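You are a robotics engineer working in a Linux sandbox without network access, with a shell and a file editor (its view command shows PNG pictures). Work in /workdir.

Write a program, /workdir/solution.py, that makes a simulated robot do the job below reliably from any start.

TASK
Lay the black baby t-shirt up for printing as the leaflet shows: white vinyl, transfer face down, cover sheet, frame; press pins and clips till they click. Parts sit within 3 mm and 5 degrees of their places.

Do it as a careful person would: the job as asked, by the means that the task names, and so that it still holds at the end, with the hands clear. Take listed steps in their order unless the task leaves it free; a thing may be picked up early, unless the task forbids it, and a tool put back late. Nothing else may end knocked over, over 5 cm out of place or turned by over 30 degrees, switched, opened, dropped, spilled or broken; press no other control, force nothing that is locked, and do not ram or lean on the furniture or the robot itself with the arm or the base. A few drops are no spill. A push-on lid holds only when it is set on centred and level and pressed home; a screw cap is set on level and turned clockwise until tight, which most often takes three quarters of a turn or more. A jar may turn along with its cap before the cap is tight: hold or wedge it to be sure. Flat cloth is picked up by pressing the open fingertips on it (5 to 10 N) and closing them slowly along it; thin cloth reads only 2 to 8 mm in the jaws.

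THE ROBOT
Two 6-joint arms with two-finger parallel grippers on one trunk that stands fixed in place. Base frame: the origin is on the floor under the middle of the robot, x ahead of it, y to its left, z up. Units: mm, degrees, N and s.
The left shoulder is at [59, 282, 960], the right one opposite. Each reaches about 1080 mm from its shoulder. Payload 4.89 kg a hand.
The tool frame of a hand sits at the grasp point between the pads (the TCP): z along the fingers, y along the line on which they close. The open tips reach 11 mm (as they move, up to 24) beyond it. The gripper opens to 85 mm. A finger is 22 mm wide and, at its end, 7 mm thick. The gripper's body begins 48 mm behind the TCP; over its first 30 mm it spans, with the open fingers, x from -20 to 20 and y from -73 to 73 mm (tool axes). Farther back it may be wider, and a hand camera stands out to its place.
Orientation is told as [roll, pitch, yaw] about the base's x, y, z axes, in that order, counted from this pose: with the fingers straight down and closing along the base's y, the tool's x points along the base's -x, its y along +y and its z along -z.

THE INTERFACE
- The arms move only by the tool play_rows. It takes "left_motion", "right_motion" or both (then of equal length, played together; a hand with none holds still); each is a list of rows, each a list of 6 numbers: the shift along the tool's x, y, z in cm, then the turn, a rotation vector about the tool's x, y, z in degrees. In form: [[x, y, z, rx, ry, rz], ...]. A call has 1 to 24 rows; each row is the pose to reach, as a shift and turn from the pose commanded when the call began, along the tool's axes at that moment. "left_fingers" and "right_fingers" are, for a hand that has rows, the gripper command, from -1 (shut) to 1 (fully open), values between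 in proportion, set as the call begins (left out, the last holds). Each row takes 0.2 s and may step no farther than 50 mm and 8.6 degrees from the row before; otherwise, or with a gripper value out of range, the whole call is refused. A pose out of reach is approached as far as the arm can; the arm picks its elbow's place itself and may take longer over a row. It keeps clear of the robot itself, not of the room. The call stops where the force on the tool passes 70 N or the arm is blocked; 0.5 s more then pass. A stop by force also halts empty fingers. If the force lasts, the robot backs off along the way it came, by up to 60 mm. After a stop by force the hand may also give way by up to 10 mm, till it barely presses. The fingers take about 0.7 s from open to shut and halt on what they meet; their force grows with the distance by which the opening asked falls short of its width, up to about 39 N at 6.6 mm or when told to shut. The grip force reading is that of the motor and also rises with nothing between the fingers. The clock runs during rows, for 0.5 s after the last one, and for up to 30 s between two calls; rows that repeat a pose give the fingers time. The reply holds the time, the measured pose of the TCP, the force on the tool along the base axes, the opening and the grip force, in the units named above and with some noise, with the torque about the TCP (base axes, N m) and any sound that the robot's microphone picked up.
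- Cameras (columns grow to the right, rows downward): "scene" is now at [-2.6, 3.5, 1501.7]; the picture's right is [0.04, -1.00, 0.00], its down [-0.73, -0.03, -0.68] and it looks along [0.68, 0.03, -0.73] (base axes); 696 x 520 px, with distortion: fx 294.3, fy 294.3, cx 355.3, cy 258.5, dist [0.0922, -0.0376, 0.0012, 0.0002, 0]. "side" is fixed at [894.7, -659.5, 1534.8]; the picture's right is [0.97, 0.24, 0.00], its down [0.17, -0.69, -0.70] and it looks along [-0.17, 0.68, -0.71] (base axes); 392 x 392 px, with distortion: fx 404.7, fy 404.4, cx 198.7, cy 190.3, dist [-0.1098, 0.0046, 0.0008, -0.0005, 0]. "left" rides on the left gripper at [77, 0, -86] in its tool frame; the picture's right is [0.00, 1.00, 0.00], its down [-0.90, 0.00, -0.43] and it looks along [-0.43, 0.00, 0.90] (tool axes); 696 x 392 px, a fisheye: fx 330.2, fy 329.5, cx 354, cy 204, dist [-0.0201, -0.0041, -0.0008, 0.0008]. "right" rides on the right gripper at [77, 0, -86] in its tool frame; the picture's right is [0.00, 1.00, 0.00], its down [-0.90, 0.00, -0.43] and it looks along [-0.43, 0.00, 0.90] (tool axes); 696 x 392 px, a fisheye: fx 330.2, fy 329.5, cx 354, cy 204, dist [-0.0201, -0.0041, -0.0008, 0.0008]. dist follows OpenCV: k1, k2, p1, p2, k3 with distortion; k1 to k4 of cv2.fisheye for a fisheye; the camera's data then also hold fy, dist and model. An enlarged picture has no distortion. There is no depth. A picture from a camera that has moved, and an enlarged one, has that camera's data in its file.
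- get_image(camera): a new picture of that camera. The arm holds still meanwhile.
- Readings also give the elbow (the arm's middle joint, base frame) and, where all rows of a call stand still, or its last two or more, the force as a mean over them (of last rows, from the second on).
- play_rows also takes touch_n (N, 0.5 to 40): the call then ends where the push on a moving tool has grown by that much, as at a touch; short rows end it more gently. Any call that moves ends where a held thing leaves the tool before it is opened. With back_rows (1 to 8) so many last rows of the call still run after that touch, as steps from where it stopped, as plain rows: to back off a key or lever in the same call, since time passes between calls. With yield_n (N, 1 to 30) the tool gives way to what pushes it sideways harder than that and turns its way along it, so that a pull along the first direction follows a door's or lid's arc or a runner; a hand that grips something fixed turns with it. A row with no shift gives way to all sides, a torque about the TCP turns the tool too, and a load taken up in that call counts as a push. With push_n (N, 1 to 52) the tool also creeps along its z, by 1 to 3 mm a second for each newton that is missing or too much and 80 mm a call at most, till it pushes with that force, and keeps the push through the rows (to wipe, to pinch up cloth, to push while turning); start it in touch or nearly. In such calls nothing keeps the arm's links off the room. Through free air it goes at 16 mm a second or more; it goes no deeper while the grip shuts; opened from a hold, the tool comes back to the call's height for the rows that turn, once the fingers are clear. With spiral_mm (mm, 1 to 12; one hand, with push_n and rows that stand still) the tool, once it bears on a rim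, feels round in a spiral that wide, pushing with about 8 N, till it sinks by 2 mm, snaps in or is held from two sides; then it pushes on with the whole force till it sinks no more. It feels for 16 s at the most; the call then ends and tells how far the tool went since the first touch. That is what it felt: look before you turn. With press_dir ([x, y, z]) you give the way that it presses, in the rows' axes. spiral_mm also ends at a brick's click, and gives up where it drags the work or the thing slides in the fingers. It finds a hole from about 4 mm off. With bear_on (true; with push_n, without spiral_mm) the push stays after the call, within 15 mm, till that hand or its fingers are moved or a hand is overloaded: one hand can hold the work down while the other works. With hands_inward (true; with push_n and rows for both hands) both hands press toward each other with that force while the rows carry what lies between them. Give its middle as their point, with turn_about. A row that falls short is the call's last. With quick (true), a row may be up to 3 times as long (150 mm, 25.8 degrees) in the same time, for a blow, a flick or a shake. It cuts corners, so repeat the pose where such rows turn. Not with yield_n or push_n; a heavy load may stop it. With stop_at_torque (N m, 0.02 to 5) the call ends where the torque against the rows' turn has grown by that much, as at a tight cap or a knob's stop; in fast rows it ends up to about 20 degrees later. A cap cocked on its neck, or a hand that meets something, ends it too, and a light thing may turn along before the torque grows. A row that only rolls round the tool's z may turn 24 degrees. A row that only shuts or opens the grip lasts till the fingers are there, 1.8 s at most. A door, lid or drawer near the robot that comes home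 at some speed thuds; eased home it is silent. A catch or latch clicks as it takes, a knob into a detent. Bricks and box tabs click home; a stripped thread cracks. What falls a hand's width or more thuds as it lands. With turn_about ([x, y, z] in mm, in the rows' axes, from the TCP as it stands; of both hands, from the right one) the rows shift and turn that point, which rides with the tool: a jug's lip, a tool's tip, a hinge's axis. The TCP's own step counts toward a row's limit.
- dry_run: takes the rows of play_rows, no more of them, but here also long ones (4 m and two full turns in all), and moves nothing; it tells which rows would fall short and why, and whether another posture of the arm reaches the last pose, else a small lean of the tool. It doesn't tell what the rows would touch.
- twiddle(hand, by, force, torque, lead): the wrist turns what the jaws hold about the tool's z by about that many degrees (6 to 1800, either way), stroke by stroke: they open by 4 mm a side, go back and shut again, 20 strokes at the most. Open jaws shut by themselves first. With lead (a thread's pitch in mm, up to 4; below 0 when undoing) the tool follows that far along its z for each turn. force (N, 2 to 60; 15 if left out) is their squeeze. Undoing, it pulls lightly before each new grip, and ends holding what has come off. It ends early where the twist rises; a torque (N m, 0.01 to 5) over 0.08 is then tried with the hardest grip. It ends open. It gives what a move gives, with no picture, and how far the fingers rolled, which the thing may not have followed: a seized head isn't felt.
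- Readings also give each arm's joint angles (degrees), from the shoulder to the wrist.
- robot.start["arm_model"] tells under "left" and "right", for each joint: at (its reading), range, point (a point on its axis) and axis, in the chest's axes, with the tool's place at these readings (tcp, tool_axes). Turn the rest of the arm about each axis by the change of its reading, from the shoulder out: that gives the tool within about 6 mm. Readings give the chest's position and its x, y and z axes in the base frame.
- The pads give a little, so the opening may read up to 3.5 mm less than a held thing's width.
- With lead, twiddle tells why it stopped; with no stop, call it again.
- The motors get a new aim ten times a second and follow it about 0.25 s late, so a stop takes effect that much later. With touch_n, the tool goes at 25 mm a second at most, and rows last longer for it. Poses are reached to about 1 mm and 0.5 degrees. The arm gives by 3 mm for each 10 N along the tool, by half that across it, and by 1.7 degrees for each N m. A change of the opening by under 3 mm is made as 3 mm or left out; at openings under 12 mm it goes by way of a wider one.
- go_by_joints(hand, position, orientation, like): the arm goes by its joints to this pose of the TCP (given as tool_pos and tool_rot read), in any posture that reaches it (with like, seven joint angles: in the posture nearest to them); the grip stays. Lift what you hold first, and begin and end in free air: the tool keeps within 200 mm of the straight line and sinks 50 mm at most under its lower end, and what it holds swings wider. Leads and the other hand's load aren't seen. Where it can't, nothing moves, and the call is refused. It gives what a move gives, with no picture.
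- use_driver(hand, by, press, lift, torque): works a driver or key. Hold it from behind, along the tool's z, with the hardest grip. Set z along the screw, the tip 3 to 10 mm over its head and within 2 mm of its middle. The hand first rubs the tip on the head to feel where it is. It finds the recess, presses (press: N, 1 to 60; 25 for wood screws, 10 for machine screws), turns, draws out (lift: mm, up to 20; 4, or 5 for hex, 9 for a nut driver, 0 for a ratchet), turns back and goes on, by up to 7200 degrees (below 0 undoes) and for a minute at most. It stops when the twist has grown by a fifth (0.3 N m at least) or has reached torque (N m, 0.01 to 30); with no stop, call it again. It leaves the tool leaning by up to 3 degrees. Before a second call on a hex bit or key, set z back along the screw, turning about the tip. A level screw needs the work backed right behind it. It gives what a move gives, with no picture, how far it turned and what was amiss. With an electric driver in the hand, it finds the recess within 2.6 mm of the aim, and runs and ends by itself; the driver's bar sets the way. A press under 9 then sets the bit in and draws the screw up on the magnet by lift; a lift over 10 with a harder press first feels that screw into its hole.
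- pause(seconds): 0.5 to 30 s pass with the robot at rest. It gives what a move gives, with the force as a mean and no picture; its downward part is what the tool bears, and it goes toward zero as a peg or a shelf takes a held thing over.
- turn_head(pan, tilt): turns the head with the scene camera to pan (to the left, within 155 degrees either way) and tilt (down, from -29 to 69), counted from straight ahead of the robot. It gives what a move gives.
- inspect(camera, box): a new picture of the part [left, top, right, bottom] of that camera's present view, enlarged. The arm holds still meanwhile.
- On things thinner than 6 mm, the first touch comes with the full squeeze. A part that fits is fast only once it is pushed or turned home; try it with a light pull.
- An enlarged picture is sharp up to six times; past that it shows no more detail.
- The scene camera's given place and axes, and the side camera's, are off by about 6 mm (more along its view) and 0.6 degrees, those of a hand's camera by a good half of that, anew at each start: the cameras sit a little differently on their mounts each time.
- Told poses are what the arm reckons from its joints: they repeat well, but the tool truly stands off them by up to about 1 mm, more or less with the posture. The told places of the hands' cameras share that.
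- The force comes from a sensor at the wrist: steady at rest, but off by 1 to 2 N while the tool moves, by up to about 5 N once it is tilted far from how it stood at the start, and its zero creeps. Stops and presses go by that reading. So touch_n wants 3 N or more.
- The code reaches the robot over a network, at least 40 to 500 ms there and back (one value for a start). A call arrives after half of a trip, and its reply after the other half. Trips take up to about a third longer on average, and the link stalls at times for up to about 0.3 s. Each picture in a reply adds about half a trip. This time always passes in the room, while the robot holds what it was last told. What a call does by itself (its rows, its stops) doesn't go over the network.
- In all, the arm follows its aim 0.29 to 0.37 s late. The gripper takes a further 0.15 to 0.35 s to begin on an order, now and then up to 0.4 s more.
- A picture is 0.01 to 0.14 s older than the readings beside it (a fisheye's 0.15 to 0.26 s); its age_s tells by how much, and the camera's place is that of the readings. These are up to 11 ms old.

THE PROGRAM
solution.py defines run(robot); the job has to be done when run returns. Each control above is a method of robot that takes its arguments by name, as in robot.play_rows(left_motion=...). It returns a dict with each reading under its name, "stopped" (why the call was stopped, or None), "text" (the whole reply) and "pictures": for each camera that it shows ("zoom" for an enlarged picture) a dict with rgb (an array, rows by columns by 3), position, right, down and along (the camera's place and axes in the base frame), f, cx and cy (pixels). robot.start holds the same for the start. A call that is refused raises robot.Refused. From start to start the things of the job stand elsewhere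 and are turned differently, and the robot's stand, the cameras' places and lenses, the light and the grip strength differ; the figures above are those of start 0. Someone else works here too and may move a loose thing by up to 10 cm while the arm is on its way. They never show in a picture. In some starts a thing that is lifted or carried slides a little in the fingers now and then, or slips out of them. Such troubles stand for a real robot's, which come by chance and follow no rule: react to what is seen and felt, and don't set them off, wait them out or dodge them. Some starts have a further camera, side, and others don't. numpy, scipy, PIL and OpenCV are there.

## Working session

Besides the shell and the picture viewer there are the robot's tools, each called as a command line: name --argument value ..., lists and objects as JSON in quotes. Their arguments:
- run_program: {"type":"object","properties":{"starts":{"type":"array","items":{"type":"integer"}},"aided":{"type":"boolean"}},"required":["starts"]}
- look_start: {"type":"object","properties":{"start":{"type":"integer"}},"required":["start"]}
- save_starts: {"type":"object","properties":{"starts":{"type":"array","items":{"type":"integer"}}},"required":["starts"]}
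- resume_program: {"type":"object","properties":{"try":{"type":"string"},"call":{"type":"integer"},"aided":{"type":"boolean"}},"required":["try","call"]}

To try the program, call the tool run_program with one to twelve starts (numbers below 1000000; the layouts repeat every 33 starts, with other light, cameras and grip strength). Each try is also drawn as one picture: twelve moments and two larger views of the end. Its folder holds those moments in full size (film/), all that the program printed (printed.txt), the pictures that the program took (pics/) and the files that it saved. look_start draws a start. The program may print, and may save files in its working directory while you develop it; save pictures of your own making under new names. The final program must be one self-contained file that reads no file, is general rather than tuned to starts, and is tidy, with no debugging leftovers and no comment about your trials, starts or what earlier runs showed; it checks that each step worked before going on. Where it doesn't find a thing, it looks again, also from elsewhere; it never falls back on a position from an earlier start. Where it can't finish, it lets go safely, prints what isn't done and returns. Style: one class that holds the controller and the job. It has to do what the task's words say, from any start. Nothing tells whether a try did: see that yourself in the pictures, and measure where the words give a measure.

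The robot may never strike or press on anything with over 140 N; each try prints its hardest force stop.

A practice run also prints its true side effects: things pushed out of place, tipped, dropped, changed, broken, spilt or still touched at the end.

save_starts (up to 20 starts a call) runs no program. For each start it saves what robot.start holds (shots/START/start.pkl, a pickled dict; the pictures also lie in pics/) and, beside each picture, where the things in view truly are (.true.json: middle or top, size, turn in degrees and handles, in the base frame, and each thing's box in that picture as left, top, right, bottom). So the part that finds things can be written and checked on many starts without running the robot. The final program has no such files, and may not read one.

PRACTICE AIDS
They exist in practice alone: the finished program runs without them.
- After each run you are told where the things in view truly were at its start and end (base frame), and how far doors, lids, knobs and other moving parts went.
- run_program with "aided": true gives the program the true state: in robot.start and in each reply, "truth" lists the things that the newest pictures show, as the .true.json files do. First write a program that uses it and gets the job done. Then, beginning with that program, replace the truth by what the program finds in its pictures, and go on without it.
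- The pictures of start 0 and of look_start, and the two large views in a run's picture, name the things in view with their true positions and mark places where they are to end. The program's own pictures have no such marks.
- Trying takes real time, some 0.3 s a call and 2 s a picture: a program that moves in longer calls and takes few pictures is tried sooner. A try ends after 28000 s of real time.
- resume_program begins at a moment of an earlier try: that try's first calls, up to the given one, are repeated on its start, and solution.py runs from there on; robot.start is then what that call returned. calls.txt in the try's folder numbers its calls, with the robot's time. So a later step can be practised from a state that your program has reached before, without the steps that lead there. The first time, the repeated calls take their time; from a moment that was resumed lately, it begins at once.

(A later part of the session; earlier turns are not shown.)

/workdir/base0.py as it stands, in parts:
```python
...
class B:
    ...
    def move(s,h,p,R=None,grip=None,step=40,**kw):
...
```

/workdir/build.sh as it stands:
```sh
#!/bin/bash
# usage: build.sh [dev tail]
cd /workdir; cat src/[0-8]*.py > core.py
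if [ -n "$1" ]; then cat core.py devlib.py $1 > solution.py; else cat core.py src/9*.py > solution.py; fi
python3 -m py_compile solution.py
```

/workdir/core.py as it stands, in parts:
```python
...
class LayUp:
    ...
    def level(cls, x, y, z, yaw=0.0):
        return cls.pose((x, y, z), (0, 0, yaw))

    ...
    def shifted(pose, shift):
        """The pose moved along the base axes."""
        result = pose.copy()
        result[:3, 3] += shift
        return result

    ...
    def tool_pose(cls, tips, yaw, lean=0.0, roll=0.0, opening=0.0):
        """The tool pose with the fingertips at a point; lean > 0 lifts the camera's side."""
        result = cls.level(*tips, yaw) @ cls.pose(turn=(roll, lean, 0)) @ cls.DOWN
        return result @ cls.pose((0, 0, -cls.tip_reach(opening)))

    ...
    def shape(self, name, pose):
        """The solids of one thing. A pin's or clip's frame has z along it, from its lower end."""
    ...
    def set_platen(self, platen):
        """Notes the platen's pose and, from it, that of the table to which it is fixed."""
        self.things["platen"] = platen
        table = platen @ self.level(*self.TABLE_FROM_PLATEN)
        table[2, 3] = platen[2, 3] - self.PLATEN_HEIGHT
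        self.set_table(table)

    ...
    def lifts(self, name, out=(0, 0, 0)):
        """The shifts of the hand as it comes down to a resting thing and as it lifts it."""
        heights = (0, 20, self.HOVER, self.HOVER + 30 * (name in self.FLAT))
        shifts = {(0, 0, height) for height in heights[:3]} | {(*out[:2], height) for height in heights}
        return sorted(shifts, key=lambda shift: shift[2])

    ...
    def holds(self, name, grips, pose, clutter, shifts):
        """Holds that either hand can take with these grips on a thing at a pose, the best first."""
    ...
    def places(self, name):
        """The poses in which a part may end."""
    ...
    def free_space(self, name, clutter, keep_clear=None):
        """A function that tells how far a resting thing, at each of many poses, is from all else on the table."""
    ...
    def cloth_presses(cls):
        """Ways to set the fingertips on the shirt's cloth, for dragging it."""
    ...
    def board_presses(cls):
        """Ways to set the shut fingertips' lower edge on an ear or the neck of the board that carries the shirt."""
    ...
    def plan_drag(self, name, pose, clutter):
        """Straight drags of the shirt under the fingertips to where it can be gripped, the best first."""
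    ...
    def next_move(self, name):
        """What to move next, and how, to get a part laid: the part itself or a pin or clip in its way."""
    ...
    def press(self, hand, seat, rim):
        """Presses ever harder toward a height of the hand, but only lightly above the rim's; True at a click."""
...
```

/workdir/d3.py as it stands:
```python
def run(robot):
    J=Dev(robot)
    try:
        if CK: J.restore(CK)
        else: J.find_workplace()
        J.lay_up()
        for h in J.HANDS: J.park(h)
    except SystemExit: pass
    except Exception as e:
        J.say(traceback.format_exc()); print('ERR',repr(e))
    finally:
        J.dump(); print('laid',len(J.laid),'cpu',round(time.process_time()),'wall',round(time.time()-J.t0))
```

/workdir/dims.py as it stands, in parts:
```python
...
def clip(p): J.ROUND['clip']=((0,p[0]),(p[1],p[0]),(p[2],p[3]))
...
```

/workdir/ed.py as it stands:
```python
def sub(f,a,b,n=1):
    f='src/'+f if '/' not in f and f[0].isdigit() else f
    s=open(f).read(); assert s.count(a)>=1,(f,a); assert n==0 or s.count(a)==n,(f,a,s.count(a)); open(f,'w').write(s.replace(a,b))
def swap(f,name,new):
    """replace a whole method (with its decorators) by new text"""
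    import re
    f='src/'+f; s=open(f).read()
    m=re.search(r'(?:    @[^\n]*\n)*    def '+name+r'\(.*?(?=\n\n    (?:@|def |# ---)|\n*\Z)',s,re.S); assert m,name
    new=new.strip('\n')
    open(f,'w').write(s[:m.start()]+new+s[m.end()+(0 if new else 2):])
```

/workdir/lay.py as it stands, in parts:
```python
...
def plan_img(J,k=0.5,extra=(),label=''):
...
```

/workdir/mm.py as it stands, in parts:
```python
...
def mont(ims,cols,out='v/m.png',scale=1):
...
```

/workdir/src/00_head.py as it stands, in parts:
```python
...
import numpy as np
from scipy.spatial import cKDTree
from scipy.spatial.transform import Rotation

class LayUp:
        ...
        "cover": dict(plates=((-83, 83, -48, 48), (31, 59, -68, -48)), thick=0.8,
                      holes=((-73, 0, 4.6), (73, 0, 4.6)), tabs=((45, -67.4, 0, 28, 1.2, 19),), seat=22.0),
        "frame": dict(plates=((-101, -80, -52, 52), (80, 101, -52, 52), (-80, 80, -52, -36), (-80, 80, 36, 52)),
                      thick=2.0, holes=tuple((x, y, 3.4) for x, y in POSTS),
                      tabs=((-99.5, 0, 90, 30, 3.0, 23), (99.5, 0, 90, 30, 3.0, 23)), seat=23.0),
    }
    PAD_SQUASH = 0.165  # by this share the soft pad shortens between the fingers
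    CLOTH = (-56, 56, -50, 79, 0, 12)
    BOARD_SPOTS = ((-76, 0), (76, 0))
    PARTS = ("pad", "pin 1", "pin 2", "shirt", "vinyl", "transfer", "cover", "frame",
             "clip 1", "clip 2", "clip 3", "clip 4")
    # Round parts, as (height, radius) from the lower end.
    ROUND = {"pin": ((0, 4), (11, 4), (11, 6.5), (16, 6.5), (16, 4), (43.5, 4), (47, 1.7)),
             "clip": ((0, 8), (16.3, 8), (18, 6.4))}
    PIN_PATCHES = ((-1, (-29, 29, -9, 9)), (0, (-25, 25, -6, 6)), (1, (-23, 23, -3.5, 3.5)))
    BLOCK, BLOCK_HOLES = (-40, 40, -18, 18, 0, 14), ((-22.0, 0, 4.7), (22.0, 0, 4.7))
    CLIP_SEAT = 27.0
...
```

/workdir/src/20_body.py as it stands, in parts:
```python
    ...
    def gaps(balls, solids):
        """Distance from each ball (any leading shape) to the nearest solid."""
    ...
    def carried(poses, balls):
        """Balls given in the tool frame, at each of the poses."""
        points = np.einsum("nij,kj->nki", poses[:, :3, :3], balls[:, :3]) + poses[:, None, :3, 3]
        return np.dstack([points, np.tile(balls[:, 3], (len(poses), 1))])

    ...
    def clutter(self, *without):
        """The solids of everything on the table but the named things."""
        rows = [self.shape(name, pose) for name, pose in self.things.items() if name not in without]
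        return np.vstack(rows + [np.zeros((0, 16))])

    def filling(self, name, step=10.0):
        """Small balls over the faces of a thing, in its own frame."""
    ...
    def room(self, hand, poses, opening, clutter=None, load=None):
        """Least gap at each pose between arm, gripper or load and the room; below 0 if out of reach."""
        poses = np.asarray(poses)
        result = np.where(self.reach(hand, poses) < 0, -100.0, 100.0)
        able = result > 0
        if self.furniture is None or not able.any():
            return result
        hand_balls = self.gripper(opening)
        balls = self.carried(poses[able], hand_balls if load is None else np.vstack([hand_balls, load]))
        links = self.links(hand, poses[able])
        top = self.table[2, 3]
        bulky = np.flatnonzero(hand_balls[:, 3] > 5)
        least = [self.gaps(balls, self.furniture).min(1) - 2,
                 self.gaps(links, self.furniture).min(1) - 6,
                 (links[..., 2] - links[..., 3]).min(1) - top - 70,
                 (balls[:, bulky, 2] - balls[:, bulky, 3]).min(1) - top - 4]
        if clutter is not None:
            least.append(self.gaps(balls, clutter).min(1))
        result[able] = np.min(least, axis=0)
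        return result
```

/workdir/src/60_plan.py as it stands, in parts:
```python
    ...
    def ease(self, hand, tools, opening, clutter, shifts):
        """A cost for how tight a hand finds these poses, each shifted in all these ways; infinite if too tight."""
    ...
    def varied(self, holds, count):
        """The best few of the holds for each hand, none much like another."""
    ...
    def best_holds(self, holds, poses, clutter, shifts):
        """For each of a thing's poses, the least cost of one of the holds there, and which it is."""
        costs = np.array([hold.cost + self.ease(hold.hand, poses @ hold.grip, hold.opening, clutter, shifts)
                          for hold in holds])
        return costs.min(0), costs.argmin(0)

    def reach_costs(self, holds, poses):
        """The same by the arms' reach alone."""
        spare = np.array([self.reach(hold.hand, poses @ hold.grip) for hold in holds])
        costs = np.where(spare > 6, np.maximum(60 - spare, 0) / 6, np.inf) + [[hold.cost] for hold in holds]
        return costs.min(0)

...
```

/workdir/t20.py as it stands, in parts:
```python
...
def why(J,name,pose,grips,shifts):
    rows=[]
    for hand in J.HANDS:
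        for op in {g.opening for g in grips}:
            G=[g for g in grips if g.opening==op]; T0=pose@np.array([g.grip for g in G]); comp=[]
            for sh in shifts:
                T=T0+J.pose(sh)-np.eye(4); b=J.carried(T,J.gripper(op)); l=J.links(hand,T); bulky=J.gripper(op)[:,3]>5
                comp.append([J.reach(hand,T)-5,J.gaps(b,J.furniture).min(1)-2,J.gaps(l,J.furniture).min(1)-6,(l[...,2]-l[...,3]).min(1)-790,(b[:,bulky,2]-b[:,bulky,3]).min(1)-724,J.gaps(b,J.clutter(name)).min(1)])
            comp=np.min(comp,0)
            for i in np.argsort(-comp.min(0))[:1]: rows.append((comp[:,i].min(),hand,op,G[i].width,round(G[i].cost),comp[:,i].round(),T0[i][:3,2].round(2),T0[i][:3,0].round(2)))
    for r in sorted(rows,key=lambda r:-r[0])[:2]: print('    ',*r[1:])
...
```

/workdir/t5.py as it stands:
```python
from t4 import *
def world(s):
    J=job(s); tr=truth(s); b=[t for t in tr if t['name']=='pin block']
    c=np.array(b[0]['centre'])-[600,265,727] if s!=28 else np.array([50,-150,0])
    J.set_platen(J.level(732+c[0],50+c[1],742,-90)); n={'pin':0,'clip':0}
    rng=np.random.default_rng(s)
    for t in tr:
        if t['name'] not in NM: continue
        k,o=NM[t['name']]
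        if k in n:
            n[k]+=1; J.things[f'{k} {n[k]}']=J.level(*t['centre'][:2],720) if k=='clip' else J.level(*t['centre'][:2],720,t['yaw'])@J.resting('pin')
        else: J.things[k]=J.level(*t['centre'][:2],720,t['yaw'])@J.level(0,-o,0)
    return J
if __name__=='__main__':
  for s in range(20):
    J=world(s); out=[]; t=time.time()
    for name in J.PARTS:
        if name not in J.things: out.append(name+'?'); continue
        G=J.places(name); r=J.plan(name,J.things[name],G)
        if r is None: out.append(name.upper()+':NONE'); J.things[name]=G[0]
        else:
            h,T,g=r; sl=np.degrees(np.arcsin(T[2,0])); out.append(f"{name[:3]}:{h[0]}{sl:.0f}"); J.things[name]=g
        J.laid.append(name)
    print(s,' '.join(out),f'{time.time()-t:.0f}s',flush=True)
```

```bash
cd /workdir; export OMP_NUM_THREADS=1 OPENBLAS_NUM_THREADS=1; cat > e1.py <<'E'
from ed import *
sub('20_body.py',"self.gaps(links, self.furniture).min(1) - 6,","self.gaps(links, self.furniture).min(1) - 2,")
sub('00_head.py',"BOARD_SPOTS = ((-76, 0), (76, 0))","BOARD_SPOTS = ((-78, 0), (78, 0), (0, 100), (-59, -53.5), (59, -53.5), (-58, 89), (58, 89))")
E
python3 e1.py; sed -i 's/J.gaps(l,J.furniture).min(1)-6/J.gaps(l,J.furniture).min(1)-2/' t20.py; ./build.sh d3.py; python3 t6.py 26; cat > t26.py <<'E'
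# shirt coverage in the far left corner
from lay import *
rng=np.random.default_rng(int(sys.argv[1])); N=int(sys.argv[2]); bad=0; t=time.time()
for i in range(N):
    J=job(0); px,py=rng.choice([732,782,782]),rng.choice([-100,-50,0,50,100]); J.set_platen(J.level(px,py,742,-90))
    rest={h:J.tool_pose((420,400*J.SIDE[h],1040),0) for h in J.HANDS}; J.tool=lambda h:rest[h]
    J.things['block']=J.table@J.level(-240,215,0,-90); J.laid=['pad','pin 1','pin 2']
    J.things['pad']=J.places('pad')[0]; J.things['pin 1']=J.things['platen']@J.level(-73,0,-11); J.things['pin 2']=J.things['platen']@J.level(73,0,-11)
    J.things['frame']=J.table@J.level(75,27,0,-87)
    while True:
        x,y,yaw=rng.uniform(130,195),rng.uniform(205,270),rng.uniform(-180,180)
        pose=J.table@J.level(x,y,0,yaw)@J.level(0,-28.5,0)
        if J.gaps(J.carried(pose[None],J.filling('shirt',5)),np.vstack([J.furniture,J.clutter()])).min()>2: break
    J.things['shirt']=pose; seq=[]
    for k in range(6):
        n,m=J.next_move('shirt')
        if m is None: seq.append('NONE'); break
        seq.append(m.how+m.hold.hand[0]+('B' if m.how=='drag' and m.hold.grip[2,3]<0 or False else '')+f'{m.hold.cost:.0f}'); J.things[n]=m.goal
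        if m.how=='lay': break
    if not seq[-1].startswith('lay'): bad+=1
    print(px,py,round(x),round(y),round(yaw),*seq,flush=True)
print('bad',bad,'of',N,round(time.time()-t))
E
(timeout 500 python3 t26.py 1 30 > /tmp/c1.txt &  timeout 500 python3 t26.py 2 30 > /tmp/c2.txt; wait); cat /tmp/c1.txt /tmp/c2.txt
```

```text
26 OK pin 1:shift:r-20/w47/c29 clip 1:shift:l0/w16/c1(8s) shirt:drag:l39/w0/c33 shirt:drag:l12/w0/c9 shirt:shift:l-16/w36/c15(8s) clip 4:lay:r-10/w16/c21/out2 34s
782 0 192 214 162 NONE
732 -50 158 259 -33 dragl12 dragl3 shiftl22 layr3
782 0 132 254 14 dragl12 shiftl20 layl12
782 -50 181 225 -17 NONE
782 -100 179 223 -5 NONE
732 100 193 252 15 dragl11 dragl3 shiftl14 layl3
782 -50 140 268 6 dragl23 dragl5 shiftl14 layr9
732 -100 171 255 41 dragl31 layr25
782 100 133 239 -15 NONE
782 -100 172 260 33 NONE
782 -50 185 238 4 dragl35 dragl10 shiftl14 layr9
782 50 140 258 66 layl12
782 50 142 257 -111 dragl11 dragl2 layl13
782 -100 161 223 -177 dragr89 layr21
782 50 177 259 -79 dragl15 dragl4 layl21
782 -50 172 257 167 dragl43 shiftl10 layr9
782 -100 161 263 -28 NONE
782 0 132 249 151 dragl13 shiftl2 layl12
782 100 188 248 -92 dragl14 dragl4 shiftl16 layl6
782 50 184 216 -45 NONE
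782 -50 175 217 -37 NONE
782 -100 147 232 -142 dragl20 dragl5 layr12
782 50 155 252 55 dragl14 layl10
732 0 186 246 112 dragl16 layl6
732 -50 165 218 179 dragl21 layr20
732 -50 180 250 -134 dragl15 dragl7 layr15
732 -50 157 248 -16 dragl12 dragl3 shiftl19 layr3
732 0 185 252 -49 dragl11 dragl5 layl11
732 0 154 212 -107 dragl9 dragl2 layl8
782 -50 150 225 28 NONE
bad 9 of 30 177
782 -50 169 252 -112 dragl25 dragl5 shiftl23 layr9
782 -100 148 248 22 dragr33 dragl8 shiftl14 layr6
732 -100 158 249 -28 dragl16 dragl4 shiftl18 layr3
732 50 193 249 -39 NONE
732 -100 152 238 141 shiftr20 layr3
782 50 151 265 -10 dragl12 dragl3 shiftl22 layl9
782 50 137 212 -107 dragl11 dragl1 layl12
782 100 174 260 52 dragl16 layl7
782 0 164 244 130 shiftl20 layl12
732 0 188 245 119 dragl15 layl7
782 0 175 227 8 dragl21 dragl7 shiftl14 layl12
732 -50 180 231 -109 dragl12 dragl6 layr28
782 -100 142 244 -139 dragl19 dragl4 layr12
732 -100 184 211 -18 NONE
782 0 170 238 157 dragl22 shiftl7 layl12
782 50 167 245 2 dragl15 dragl5 shiftl15 layl9
782 100 145 250 20 dragl11 shiftl20 layl6
732 -100 131 224 -176 layr20
782 100 159 226 -162 dragl12 layl17
782 -50 154 239 -178 dragl25 dragl5 layr13
782 -100 144 234 -71 dragl20 dragl4 shiftl7 layr6
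732 50 180 209 -113 dragl8 dragl3 layl7
732 0 182 208 172 dragl12 shiftl11 layl6
782 50 136 222 43 layl13
732 -50 159 257 117 shiftr24 layr3
782 0 182 231 171 dragl24 shiftl10 layl12
782 50 193 208 138 dragl24 shiftl4 layl10
782 0 176 218 18 NONE
782 -50 174 218 -87 NONE
732 0 183 213 168 dragl13 layl15
bad 4 of 30 205
```

```bash
cd /workdir; export OMP_NUM_THREADS=1 OPENBLAS_NUM_THREADS=1; cat > t27.py <<'E'
from lay import *
def case(px,py,x,y,yaw):
    J=job(0); J.set_platen(J.level(px,py,742,-90))
    rest={h:J.tool_pose((420,400*J.SIDE[h],1040),0) for h in J.HANDS}; J.tool=lambda h:rest[h]
    J.things['block']=J.table@J.level(-240,215,0,-90); J.laid=['pad','pin 1','pin 2']
    J.things['pad']=J.places('pad')[0]; J.things['pin 1']=J.things['platen']@J.level(-73,0,-11); J.things['pin 2']=J.things['platen']@J.level(73,0,-11)
    J.things['frame']=J.table@J.level(75,27,0,-87); J.things['shirt']=J.table@J.level(x,y,0,yaw)@J.level(0,-28.5,0)
    return J
BAD=[tuple(map(int,l.split()[:5])) for f in('/tmp/c1.txt','/tmp/c2.txt') for l in open(f) if 'NONE' in l]
if __name__=='__main__':
    ims=[]
    for c in BAD:
        J=case(*c); name='shirt'; pose=J.things[name]; cl=J.clutter(name); *_,cloth,tab=J.shape(name,pose); J.margin=0.2
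        a=J.holds(name,J.cloth_presses(),pose,np.vstack([cl,tab]),J.lifts(name)[:3]); b=J.holds(name,J.board_presses(),pose,np.vstack([cl,cloth,tab]),J.lifts(name)[:3])
        M=J.plan_drag(name,pose,cl)
        print(c,'presses',len(a),len(b),'moves',len(M),'start',J.free_space(name,cl)(pose[None]).round(1)); ims.append(plan_img(J,label=str(c)))
    mont(ims,5,out='v/bad.png')
E
python3 t27.py
```

```text
(782, 0, 192, 214, 162) presses 6 9 moves 0 start [15.]
(782, -50, 181, 225, -17) presses 3 19 moves 0 start [22.6]
(782, -100, 179, 223, -5) presses 0 0 moves 0 start [12.5]
(782, 100, 133, 239, -15) presses 58 97 moves 0 start [21.9]
(782, -100, 172, 260, 33) presses 0 0 moves 0 start [2.]
(782, -100, 161, 263, -28) presses 0 0 moves 0 start [-1.]
(782, 50, 184, 216, -45) presses 55 34 moves 0 start [11.]
(782, -50, 175, 217, -37) presses 14 8 moves 0 start [11.]
(782, -50, 150, 225, 28) presses 10 61 moves 0 start [7.4]
(732, 50, 193, 249, -39) presses 44 53 moves 15 start [11.]
(732, -100, 184, 211, -18) presses 42 148 moves 0 start [8.]
(782, 0, 176, 218, 18) presses 14 71 moves 0 start [16.3]
(782, -50, 174, 218, -87) presses 9 0 moves 0 start [13.4]
```

View /workdir/v/bad.png

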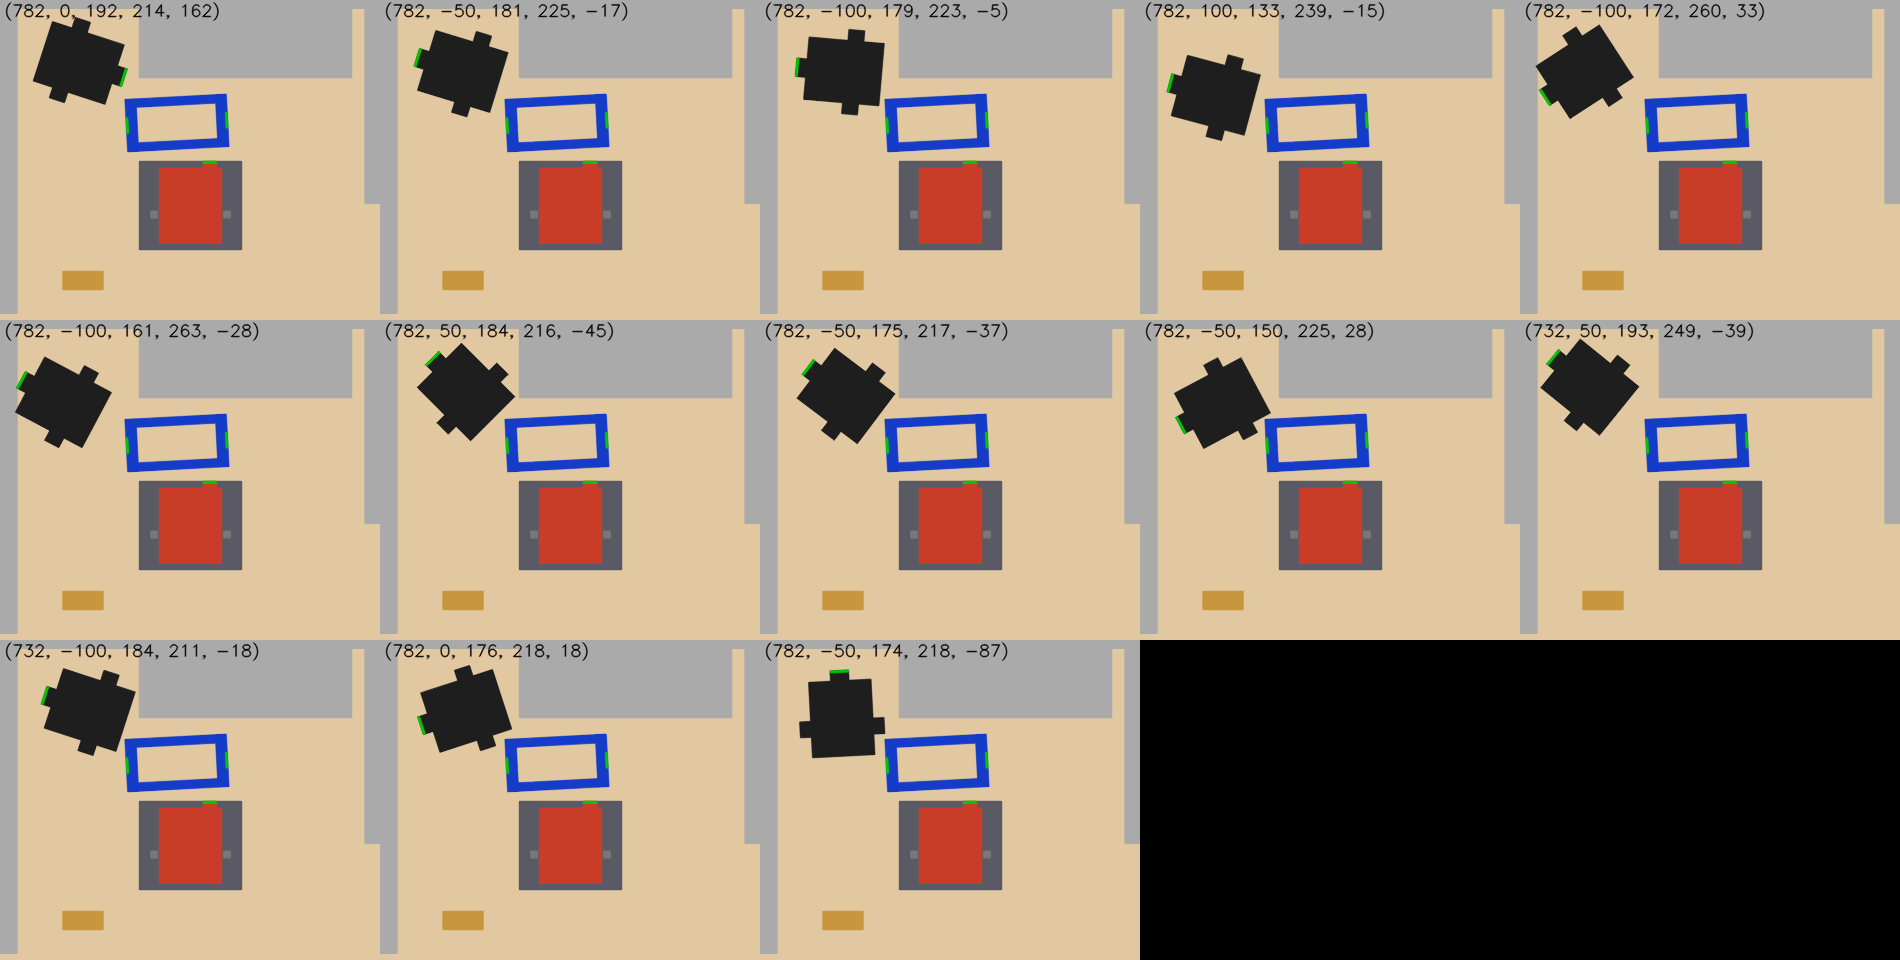

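```bash
cd /workdir; export OMP_NUM_THREADS=1 OPENBLAS_NUM_THREADS=1; cat > e1.py <<'E'
from ed import *
swap('60_plan.py','plan_drag','''
    def slides(self, name, pose, clutter):
        """The level shifts to which a resting thing can slide, their costs and the shift before each on its way."""
        steps = np.arange(-324.0, 325, 6)
        shifts = np.array(sorted(itertools.product(steps, steps, [0]), key=np.linalg.norm))
        free = self.free_space(name, clutter)(np.array([self.shifted(pose, shift) for shift in shifts]))
        fine = free >= np.minimum(free[0] - 2.5 + np.linalg.norm(shifts, axis=1) / 30, 8)
        shifts, free = shifts[fine], free[fine]
        pairs = cKDTree(shifts).query_pairs(14, output_type="ndarray")
        lengths = np.linalg.norm(shifts[pairs[:, 0]] - shifts[pairs[:, 1]], axis=1)
        graph = coo_matrix((lengths * (0.03 + 0.3 / np.clip(free[pairs].min(1), 2, 20)), pairs.T), (len(free),) * 2)
        return shifts, *dijkstra(graph, directed=False, indices=0, return_predecessors=True)

    def first_leg(self, shifts, before, index):
        """The longest straight drag along the way to one of the shifts."""
        way = [index]
        while before[way[-1]] > 0:
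            way.append(before[way[-1]])
        for first, leg in enumerate(shifts[way]):
            length = np.linalg.norm(leg)
            if length < self.DRAG_STEP and np.abs(np.cross(shifts[way[first:]], leg)).max() < 3.5 * length:
                return leg

    def plan_drag(self, name, pose, clutter):
        """Drags of the shirt under the fingertips toward where it can be gripped, the best first."""
        if name != "shirt":
            return []
        shifts, costs, before = self.slides(name, pose, clutter)
        goals = np.array([self.shifted(pose, shift) for shift in shifts])
        grips = self.varied([grip._replace(hand=hand) for grip in self.grips(name, True) for hand in self.HANDS], 40)
        guess = costs + self.reach_costs(grips, goals)
        order = [index for index in np.argsort(guess) if guess[index] < np.inf and costs[index] > 0
                 and not np.any(shifts[index] % 12)]
        options = []
        for first in range(0, len(order), 150):
            index = order[first:first + 150]
            totals = costs[index] + self.best_holds(grips, goals[index], clutter, self.lifts(name))[0]
            options += [option for option in zip(totals, index) if option[0] < np.inf]
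            if len(options) > 5:
                break
        *_, cloth, tab = self.shape(name, pose)
        lifts = self.lifts(name)[:3]
        presses = self.varied(self.holds(name, self.cloth_presses(), pose, np.vstack([clutter, tab]), lifts), 12)
        presses += self.varied(self.holds(name, self.board_presses(), pose, np.vstack([clutter, cloth, tab]), lifts), 8)
        moves = []
        for share, (_, index) in itertools.product((1.0, 0.4), sorted(options)[:10]):
            shift = share * self.first_leg(shifts, before, index)
            way = [shift / 2, shift, shift + (0, 0, self.HOVER)]
            moves += [self.Move("drag", press, self.shifted(pose, shift), np.zeros(3)) for press in presses
                      if self.ease(press.hand, (pose @ press.grip)[None], press.opening, clutter, way)[0] < np.inf]
            if len(moves) > 5:
                break
        return sorted(moves, key=lambda move: move.hold.cost)
''')
sub('00_head.py','from scipy.spatial import cKDTree\n','from scipy.sparse import coo_matrix\nfrom scipy.sparse.csgraph import dijkstra\nfrom scipy.spatial import cKDTree\n')
E
python3 e1.py; ./build.sh d3.py; cat > t28.py <<'E'
from t27 import *
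for c in BAD[int(sys.argv[1])::2]:
    J=case(*c); seq=[]; t=time.time()
    for k in range(9):
        n,m=J.next_move('shirt')
        if m is None: seq.append('NONE'); break
        seq.append(m.how+m.hold.hand[0]+f'{m.hold.cost:.0f}'+(str((m.goal-J.things[n])[:2,3].round().astype(int).tolist()) if m.how=='drag' else '')); J.things[n]=m.goal
        if m.how=='lay': break
    print(c,*seq,f'{time.time()-t:.0f}s',flush=True)
E
(python3 t28.py 0 > /tmp/d0.txt & python3 t28.py 1 > /tmp/d1.txt; wait); cat /tmp/d0.txt /tmp/d1.txt
```

```text
(782, 0, 192, 214, 162) dragl43[-42, 18] dragl15[-78, 0] shiftl7 layl12 19s
(782, -100, 179, 223, -5) NONE 6s
(782, -100, 172, 260, 33) NONE 6s
(782, 50, 184, 216, -45) dragl15[-30, 24] dragl12[-24, 6] dragl9[-84, 0] dragl2[-54, -12] shiftl15 layl9 19s
(782, -50, 150, 225, 28) dragl32[-6, 18] dragl22[-18, 6] dragl18[-66, 0] dragl6[-24, -6] shiftl22 layr9 20s
(732, -100, 184, 211, -18) dragr21[-36, 24] dragl13[-54, 12] dragl7[-84, 0] dragl1[-30, -12] shiftl20 layr3 21s
(782, -50, 174, 218, -87) dragl27[-6, 12] dragl22[-30, 12] dragl15[-84, 0] dragl3[-84, 0] shiftl9 layr9 20s
(782, -50, 181, 225, -17) dragl24[-29, 7] dragl21[-54, 12] dragl9[-78, 0] dragl2[-24, 0] dragl1[-18, -12] shiftl18 layr9 27s
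(782, 100, 133, 239, -15) dragl8[-72, 6] dragl3[-66, 0] dragl1[-18, -12] shiftl22 layl6 15s
(782, -100, 161, 263, -28) NONE 6s
(782, -50, 175, 217, -37) dragl22[-12, 10] dragl28[-36, 18] dragl13[-84, 0] dragl3[-48, -6] shiftl22 layr9 19s
(732, 50, 193, 249, -39) dragl11[-24, -6] dragl8[-84, 6] dragl3[-78, -6] shiftl33 layl3 16s
(782, 0, 176, 218, 18) dragl24[-12, 18] dragl20[-24, 6] dragl14[-84, 0] shiftl33 layl12 15s
```

```bash
cd /workdir; export OMP_NUM_THREADS=1 OPENBLAS_NUM_THREADS=1; (timeout 560 python3 t6.py $(seq 0 2 31) > /tmp/d0.txt & timeout 560 python3 t6.py $(seq 1 2 31) > /tmp/d1.txt; wait); sort -n /tmp/d0.txt /tmp/d1.txt | cut -c1-260; ./build.sh d3.py; echo 'STOP=lambda J: J.ncall>1500' >> solution.py; cat lg.sh ok.py
```

```text
0 OK hem clip 4:shift:l0/w16/c16/out6 pad:shift:l0/w26/c10 pin 2:shift:l-0/w13/c2 clip 1:lay:r-10/w16/c23/out4 21s
1 OK pin 2:shift:r0/w47/c33/out2 shirt:drag:l-36/w0/c23(7s) shirt:drag:r-36/w0/c13 shirt:drag:l-12/w0/c3 shirt:shift:l-8/w36/c15(7s) 34s
2 OK pin 2:shift:l-20/w13/c14 shirt:shift:l8/w3/c6(7s) 21s
3 OK shirt:drag:l12/w0/c7 shirt:drag:l-12/w0/c4 clip 2:lay:l10/w16/c21/out4 18s
4 OK pad:shift:r0/w26/c25 pin 1:shift:l-0/w13/c2 shirt:drag:l36/w0/c6(7s) shirt:shift:l-16/w36/c14(7s) 31s
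5 OK pin 2:shift:l-20/w13/c6 shirt:shift:l0/w3/c10(7s) 18s
6 OK pin 1:shift:l0/w47/c28/out4 pin 2:shift:r-0/w8/c21 shirt:drag:r-36/w0/c10 shirt:drag:l0/w0/c1 24s
7 OK pin 1:shift:l-0/w13/c3 shirt:drag:l12/w0/c11 shirt:drag:l-12/w0/c11 shirt:drag:l12/w0/c6 shirt:shift:l-8/w36/c13(7s) 26s
8 OK pin 2:shift:l-0/w47/c15 shirt:shift:l16/w3/c11(6s) clip 4:lay:l0/w16/c22/out2 18s
9 FAIL pad:shift:l0/w26/c19/out30 pin 2:lay:r40/w8/c20 SHIRT:NONE 27s
10 OK pin 1:shift:l0/w13/c2/out6 pin 2:shift:l-0/w13/c8 shirt:drag:l12/w0/c2 shirt:drag:l0/w0/c1 shirt:drag:l0/w0/c1 clip 1:lay:l-30/w16/c22 clip 2:lay:r-10/w16/c26/out6 25s
11 OK pin 1:shift:l-20/w13/c6 pin 2:shift:r-40/w13/c15 shirt:drag:l-48/w0/c9 shirt:drag:l0/w0/c2 shirt:lay:l8/w3/c21 clip 3:lay:l10/w16/c19 clip 4:lay:r10/w16/c23/out4 24s
12 OK pad:shift:l0/w3/c1 shirt:drag:l48/w0/c10 shirt:drag:l-12/w0/c5 shirt:drag:l12/w0/c3 shirt:drag:l0/w0/c1 shirt:shift:l-8/w36/c16(7s) clip 2:lay:l10/w16/c26/out6 36s
13 OK pad:shift:l-8/w26/c13 pin 1:shift:l-10/w13/c6 shirt:drag:l36/w0/c5 shirt:drag:l-12/w0/c4 shirt:drag:l12/w0/c3 shirt:drag:l0/w0/c1 shirt:shift:l-8/w36/c26(6s) clip 3:lay:l-10/w16/c26/out6 36s
14 OK shirt:shift:l8/w3/c4(6s) clip 4:lay:r-10/w16/c21/out2 19s
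15 FAIL pin 2:shift:l-0/w47/c15 SHIRT:NONE 23s
16 OK pad:lay:r40/w3/c22 pin 1:shift:l-0/w13/c2 shirt:shift:l0/w3/c3(5s) 17s
17 OK pin 1:shift:l-0/w47/c35/out6 shirt:drag:l48/w0/c13 shirt:drag:l48/w0/c9 20s
18 OK shirt:drag:l12/w0/c9 shirt:drag:l0/w0/c1 shirt:shift:l0/w3/c3(6s) clip 3:lay:r-10/w16/c21/out4 22s
19 OK pin 1:shift:l-0/w13/c1 pin 2:shift:r0/w13/c3 shirt:drag:l-12/w0/c3 14s
20 OK pad:lay:l24/w3/c20 shirt:shift:l-8/w36/c27(5s) 13s
21 OK pin 1:shift:l-30/w47/c33 pin 2:lay:l-35/w8/c19 10s
22 OK pad:shift:l-16/w26/c14 pin 1:shift:l-20/w13/c5 pin 2:shift:l-0/w13/c8 shirt:drag:l36/w0/c7 shirt:drag:l0/w0/c1 clip 1:lay:l0/w16/c20/out2 23s
23 OK pin 2:shift:l-0/w8/c22/out6 shirt:shift:l-16/w3/c9(7s) 19s
24 OK pin 1:shift:l-25/w47/c36 pin 2:shift:l0/w8/c20 shirt:drag:l36/w0/c6 shirt:drag:l0/w0/c1 shirt:shift:l16/w3/c10(7s) clip 3:lay:r-10/w16/c21/out4 30s
25 OK pad:shift:l0/w26/c10/out6 pin 1:lay:r50/w8/c22/out18 shirt:drag:l12/w0/c14 shirt:shift:l-8/w3/c8(6s) 24s
26 FAIL pin 1:shift:r-20/w47/c29 SHIRT:NONE clip 4:lay:r-10/w16/c21/out2 25s
27 OK pad:shift:l0/w3/c1/out8 pin 1:shift:l-0/w13/c3 pin 2:shift:r-20/w47/c30 shirt:drag:l48/w0/c20 shirt:drag:l12/w0/c6 shirt:shift:l-16/w36/c20(6s) 26s
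28 OK shirt:drag:l12/w0/c10 shirt:drag:l-12/w0/c4 shirt:drag:l0/w0/c2 shirt:shift:l-8/w36/c17(6s) clip 3:lay:l10/w16/c21/out2 28s
29 OK shirt:drag:l36/w0/c13 shirt:drag:l36/w0/c10 shirt:drag:l-36/w0/c7 shirt:shift:l48/w36/c39(7s) clip 1:lay:l-10/w16/c26/out6 28s
30 OK pad:lay:r32/w3/c19 pin 1:shift:l-0/w13/c1 shirt:drag:l48/w0/c24 shirt:drag:l48/w0/c17 shirt:drag:l48/w0/c13(5s) shirt:shift:l0/w3/c3(6s) 29s
31 OK pin 2:shift:l-0/w13/c3/out6 shirt:drag:l36/w0/c5 shirt:shift:l48/w36/c33(7s) 24s
#!/bin/bash
# usage: lg.sh runprefix pattern
for d in runs/$1_*; do echo "== $d"; grep -E "$2" $d/log.txt | sed 's/ from \[.*//' | cut -c1-${3:-150}; done
# summary of the last truth that the dev log holds
import sys,glob,pickle,numpy as np
for r in sorted(glob.glob(f'runs/{sys.argv[1]}_*')):
    L=pickle.load(open(r+'/log.pkl','rb')); print(r,len(L['laid']),len(L['views']))
```

run_program --starts '[54,57,59,60]' --aided true

```text
start 54: the program ran to its end; ended at 911 s after 447 calls; force stops 0; side effects: none; picture: runs/039_start54/film.png
truly, at the start (base frame, mm): silicone pad middle [746.0, 122.0, 732.0], turned -99.0 degrees; black baby t-shirt middle [953.0, 132.0, 735.0], turned -167.0 degrees; white vinyl sheet middle [781.0, -325.0, 729.0], turned -100.0 degrees; sunrise transfer card middle [930.0, -322.0, 729.0], turned -91.0 degrees; brown cover sheet middle [627.0, -335.0, 729.0], turned -89.0 degrees; hold-down frame middle [901.0, -97.0, 732.0], turned -77.0 degrees; register pin middle [810.0, 225.0, 726.0], turned -166.0 degrees; register pin middle [608.0, -164.0, 726.0], turned 17.0 degrees; push clip middle [621.0, -45.0, 729.0], turned 129.0 degrees; push clip middle [579.0, -221.0, 729.0], turned -52.0 degrees; push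 clip middle [613.0, -7.0, 729.0], turned -158.0 degrees; push clip middle [575.0, -105.0, 729.0], turned 11.0 degrees; microfibre cloth middle [732.0, 452.0, 903.0], its own corners [[608.0, 322.0, 903.0], [852.0, 326.0, 904.0], [850.0, 573.0, 903.0], [607.0, 569.0, 904.0]], 100% lying open; pin block middle [600.0, 115.0, 727.0], turned -90.0 degrees; sponge middle [910.0, 340.0, 916.0]; grooved post middle [850.0, -532.0, 802.0], turned -90.0 degrees
truly, at the end (base frame, mm): silicone pad middle [757.0, -100.0, 755.0], turned -90.0 degrees; black baby t-shirt middle [761.0, -100.0, 764.0], turned -90.0 degrees; white vinyl sheet middle [723.0, -100.0, 771.0], turned -90.0 degrees; sunrise transfer card middle [723.0, -101.0, 772.0], turned -90.0 degrees; brown cover sheet middle [722.0, -100.0, 773.0], turned -90.0 degrees; hold-down frame middle [733.0, -101.0, 777.0], turned -90.0 degrees; register pin middle [732.0, -27.0, 756.0], turned 72.0 degrees; register pin middle [732.0, -173.0, 756.0], turned -72.0 degrees; push clip middle [775.0, -192.0, 778.0], turned 99.0 degrees; push clip middle [775.0, -8.0, 778.0], turned -141.0 degrees; push clip middle [689.0, -192.0, 778.0], turned 112.0 degrees; push clip middle [689.0, -8.0, 778.0], turned -33.0 degrees; microfibre cloth middle [732.0, 452.0, 903.0], its own corners [[608.0, 322.0, 903.0], [852.0, 326.0, 904.0], [850.0, 573.0, 903.0], [607.0, 569.0, 904.0]], 100% lying open
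laid 12 cpu 57 wall 1036

start 57: the program ran to its end; ended at 1282 s after 536 calls; force stops 0; side effects: none; picture: runs/039_start57/film.png
truly, at the start (base frame, mm): silicone pad middle [748.0, 205.0, 732.0], turned -82.0 degrees; black baby t-shirt middle [960.0, 239.0, 735.0], turned -88.0 degrees; white vinyl sheet middle [786.0, -222.0, 729.0], turned -88.0 degrees; sunrise transfer card middle [928.0, -217.0, 729.0], turned -92.0 degrees; brown cover sheet middle [643.0, -209.0, 729.0], turned -93.0 degrees; hold-down frame middle [934.0, 27.0, 732.0], turned -91.0 degrees; register pin middle [797.0, 326.0, 726.0], turned -173.0 degrees; register pin middle [647.0, -61.0, 726.0], turned 68.0 degrees; push clip middle [619.0, 67.0, 729.0], turned 144.0 degrees; push clip middle [729.0, 314.0, 729.0], turned -74.0 degrees; push clip middle [772.0, -112.0, 729.0], turned -159.0 degrees; push clip middle [582.0, -21.0, 729.0], turned 6.0 degrees; microfibre cloth middle [732.0, 552.0, 903.0], its own corners [[608.0, 422.0, 903.0], [852.0, 426.0, 904.0], [850.0, 673.0, 903.0], [607.0, 669.0, 904.0]], 100% lying open; sponge middle [910.0, 440.0, 916.0]; pin block middle [600.0, 215.0, 727.0], turned -90.0 degrees
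truly, at the end (base frame, mm): silicone pad middle [757.0, 0.0, 755.0], turned -90.0 degrees; black baby t-shirt middle [761.0, 0.0, 764.0], turned -90.0 degrees; white vinyl sheet middle [722.0, 0.0, 771.0], turned -90.0 degrees; sunrise transfer card middle [723.0, -1.0, 772.0], turned -90.0 degrees; brown cover sheet middle [722.0, 0.0, 773.0], turned -90.0 degrees; hold-down frame middle [732.0, 0.0, 777.0], turned -90.0 degrees; register pin middle [732.0, -73.0, 756.0], turned -120.0 degrees; register pin middle [732.0, 73.0, 756.0], turned -161.0 degrees; push clip middle [689.0, -92.0, 778.0], turned 100.0 degrees; push clip middle [775.0, 92.0, 778.0], turned 32.0 degrees; push clip middle [775.0, -92.0, 778.0], turned -99.0 degrees; push clip middle [689.0, 92.0, 778.0], turned -40.0 degrees; microfibre cloth middle [732.0, 552.0, 903.0], its own corners [[608.0, 422.0, 903.0], [852.0, 426.0, 904.0], [850.0, 673.0, 903.0], [607.0, 669.0, 904.0]], 100% lying open; pin block middle [600.0, 215.0, 727.0], turned -90.0 degrees
truly, parts that move: small spray bottle trigger turns from 0 (shut) to 20 (open) degrees: -0 at the start, -0 to -0 on the way, -0 at the end; right double base unit door turns from 0 (shut) to 108 (open) degrees: 0 at the start, 0 to 0 on the way, 0 at the end
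Looking again, since the shirt is not where it was.
laid 12 cpu 90 wall 1426

start 59: the program ran to its end; ended at 780 s after 274 calls; force stops 0; side effects: none; picture: runs/039_start59/film.png
truly, at the start (base frame, mm): silicone pad middle [780.0, 130.0, 732.0], turned -95.0 degrees; black baby t-shirt middle [1064.0, 205.0, 735.0], turned 16.0 degrees; white vinyl sheet middle [842.0, -242.0, 729.0], turned -92.0 degrees; sunrise transfer card middle [980.0, -272.0, 729.0], turned -91.0 degrees; brown cover sheet middle [697.0, -268.0, 729.0], turned -90.0 degrees; hold-down frame middle [965.0, -23.0, 732.0], turned -87.0 degrees; register pin middle [637.0, 263.0, 726.0], turned -10.0 degrees; register pin middle [909.0, 151.0, 726.0], turned -156.0 degrees; push clip middle [895.0, 219.0, 729.0], turned -58.0 degrees; push clip middle [616.0, -157.0, 729.0], turned 128.0 degrees; push clip middle [669.0, -95.0, 729.0], turned 12.0 degrees; push clip middle [701.0, -48.0, 729.0], turned -108.0 degrees; pin block middle [650.0, 165.0, 727.0], turned -90.0 degrees; microfibre cloth middle [782.0, 502.0, 903.0], its own corners [[658.0, 372.0, 903.0], [902.0, 376.0, 904.0], [900.0, 623.0, 903.0], [657.0, 619.0, 904.0]], 100% lying open; sponge middle [960.0, 390.0, 916.0]
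truly, at the end (base frame, mm): silicone pad middle [806.0, -49.0, 755.0], turned -90.0 degrees; black baby t-shirt middle [1064.0, 205.0, 735.0], turned 16.0 degrees; white vinyl sheet middle [842.0, -242.0, 729.0], turned -92.0 degrees; sunrise transfer card middle [980.0, -272.0, 729.0], turned -91.0 degrees; brown cover sheet middle [697.0, -268.0, 729.0], turned -90.0 degrees; hold-down frame middle [965.0, -23.0, 732.0], turned -87.0 degrees; register pin middle [782.0, 23.0, 756.0], turned 179.0 degrees; register pin middle [782.0, -123.0, 756.0], turned -95.0 degrees; push clip middle [895.0, 219.0, 729.0], turned -58.0 degrees; push clip middle [616.0, -157.0, 729.0], turned 128.0 degrees; push clip middle [669.0, -95.0, 729.0], turned 12.0 degrees; push clip middle [701.0, -48.0, 729.0], turned -108.0 degrees; sponge middle [960.0, 390.0, 916.0]; small spray bottle middle [1100.0, 420.0, 1012.0], turned -90.0 degrees; small spray bottle trigger middle [1100.0, 451.0, 1080.0], turned to -0.0 degrees (shut 0.0, open 20.0); microfibre cloth middle [782.0, 502.0, 903.0], its own corners [[658.0, 372.0, 903.0], [902.0, 376.0, 904.0], [900.0, 623.0, 903.0], [657.0, 619.0, 904.0]], 100% lying open
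truly, parts that move: right double base unit door turns from 0 (shut) to 108 (open) degrees: 0 at the start, 0 to 0 on the way, 0 at the end; small spray bottle trigger turns from 0 (shut) to 20 (open) degrees: -0 at the start, -0 to -0 on the way, -0 at the end
Looking again, since no way was found to take the shirt.
Looking again, since no way was found to take the shirt.
Looking again, since no way was found to take the shirt.
Looking again, since no way was found to take the shirt.
Looking again, since no way was found to take the shirt.
ERR Astray('no way was found to take the shirt')
laid 3 cpu 142 wall 827

start 60: the program ran to its end; ended at 1728 s after 748 calls; force stops 0; side effects: none; picture: runs/039_start60/film.png
truly, at the start (base frame, mm): silicone pad middle [777.0, 115.0, 732.0], turned -86.0 degrees; black baby t-shirt middle [1030.0, 182.0, 735.0], turned 19.0 degrees; white vinyl sheet middle [836.0, -272.0, 729.0], turned -88.0 degrees; sunrise transfer card middle [980.0, -272.0, 729.0], turned -91.0 degrees; brown cover sheet middle [695.0, -268.0, 729.0], turned -85.0 degrees; hold-down frame middle [952.0, -60.0, 732.0], turned -99.0 degrees; register pin middle [870.0, 235.0, 726.0], turned 69.0 degrees; register pin middle [679.0, 264.0, 726.0], turned -4.0 degrees; push clip middle [656.0, 80.0, 729.0], turned -158.0 degrees; push clip middle [808.0, 230.0, 729.0], turned 104.0 degrees; push clip middle [661.0, -91.0, 729.0], turned 13.0 degrees; push clip middle [690.0, -35.0, 729.0], turned 11.0 degrees; microfibre cloth middle [782.0, 502.0, 903.0], its own corners [[658.0, 372.0, 903.0], [902.0, 376.0, 904.0], [900.0, 623.0, 903.0], [657.0, 619.0, 904.0]], 100% lying open; sponge middle [960.0, 390.0,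 916.0]; pin block middle [650.0, 165.0, 727.0], turned -90.0 degrees
truly, at the end (base frame, mm): silicone pad middle [807.0, -49.0, 755.0], turned -90.0 degrees; black baby t-shirt middle [811.0, -51.0, 764.0], turned -90.0 degrees; white vinyl sheet middle [773.0, -50.0, 771.0], turned -90.0 degrees; sunrise transfer card middle [773.0, -49.0, 772.0], turned -90.0 degrees; brown cover sheet middle [772.0, -50.0, 773.0], turned -90.0 degrees; hold-down frame middle [782.0, -50.0, 777.0], turned -90.0 degrees; register pin middle [782.0, 23.0, 756.0], turned -121.0 degrees; register pin middle [782.0, -123.0, 756.0], turned -123.0 degrees; push clip middle [739.0, 42.0, 778.0], turned 112.0 degrees; push clip middle [825.0, 42.0, 778.0], turned 14.0 degrees; push clip middle [825.0, -142.0, 778.0], turned -49.0 degrees; push clip middle [739.0, -142.0, 778.0], turned -49.0 degrees; microfibre cloth middle [782.0, 502.0, 903.0], its own corners [[658.0, 372.0, 903.0], [902.0, 376.0, 904.0], [900.0, 623.0, 903.0], [657.0, 619.0, 904.0]], 100% lying open
truly, parts that move: right double base unit door turns from 0 (shut) to 108 (open) degrees: 0 at the start, 0 to 0 on the way, 0 at the end; small spray bottle trigger turns from 0 (shut) to 20 (open) degrees: -0 at the start, -0 to -0 on the way, -0 at the end
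Looking again, since the vinyl left the fingers.
Looking again, since the vinyl left the fingers.
Looking again, since the transfer left the fingers.
Looking again, since the clip 3 has shifted in the fingers.
Looking again, since no way was found to take the clip 3.
Looking again, since the clip 3 does not find its place.
laid 12 cpu 123 wall 1893
```

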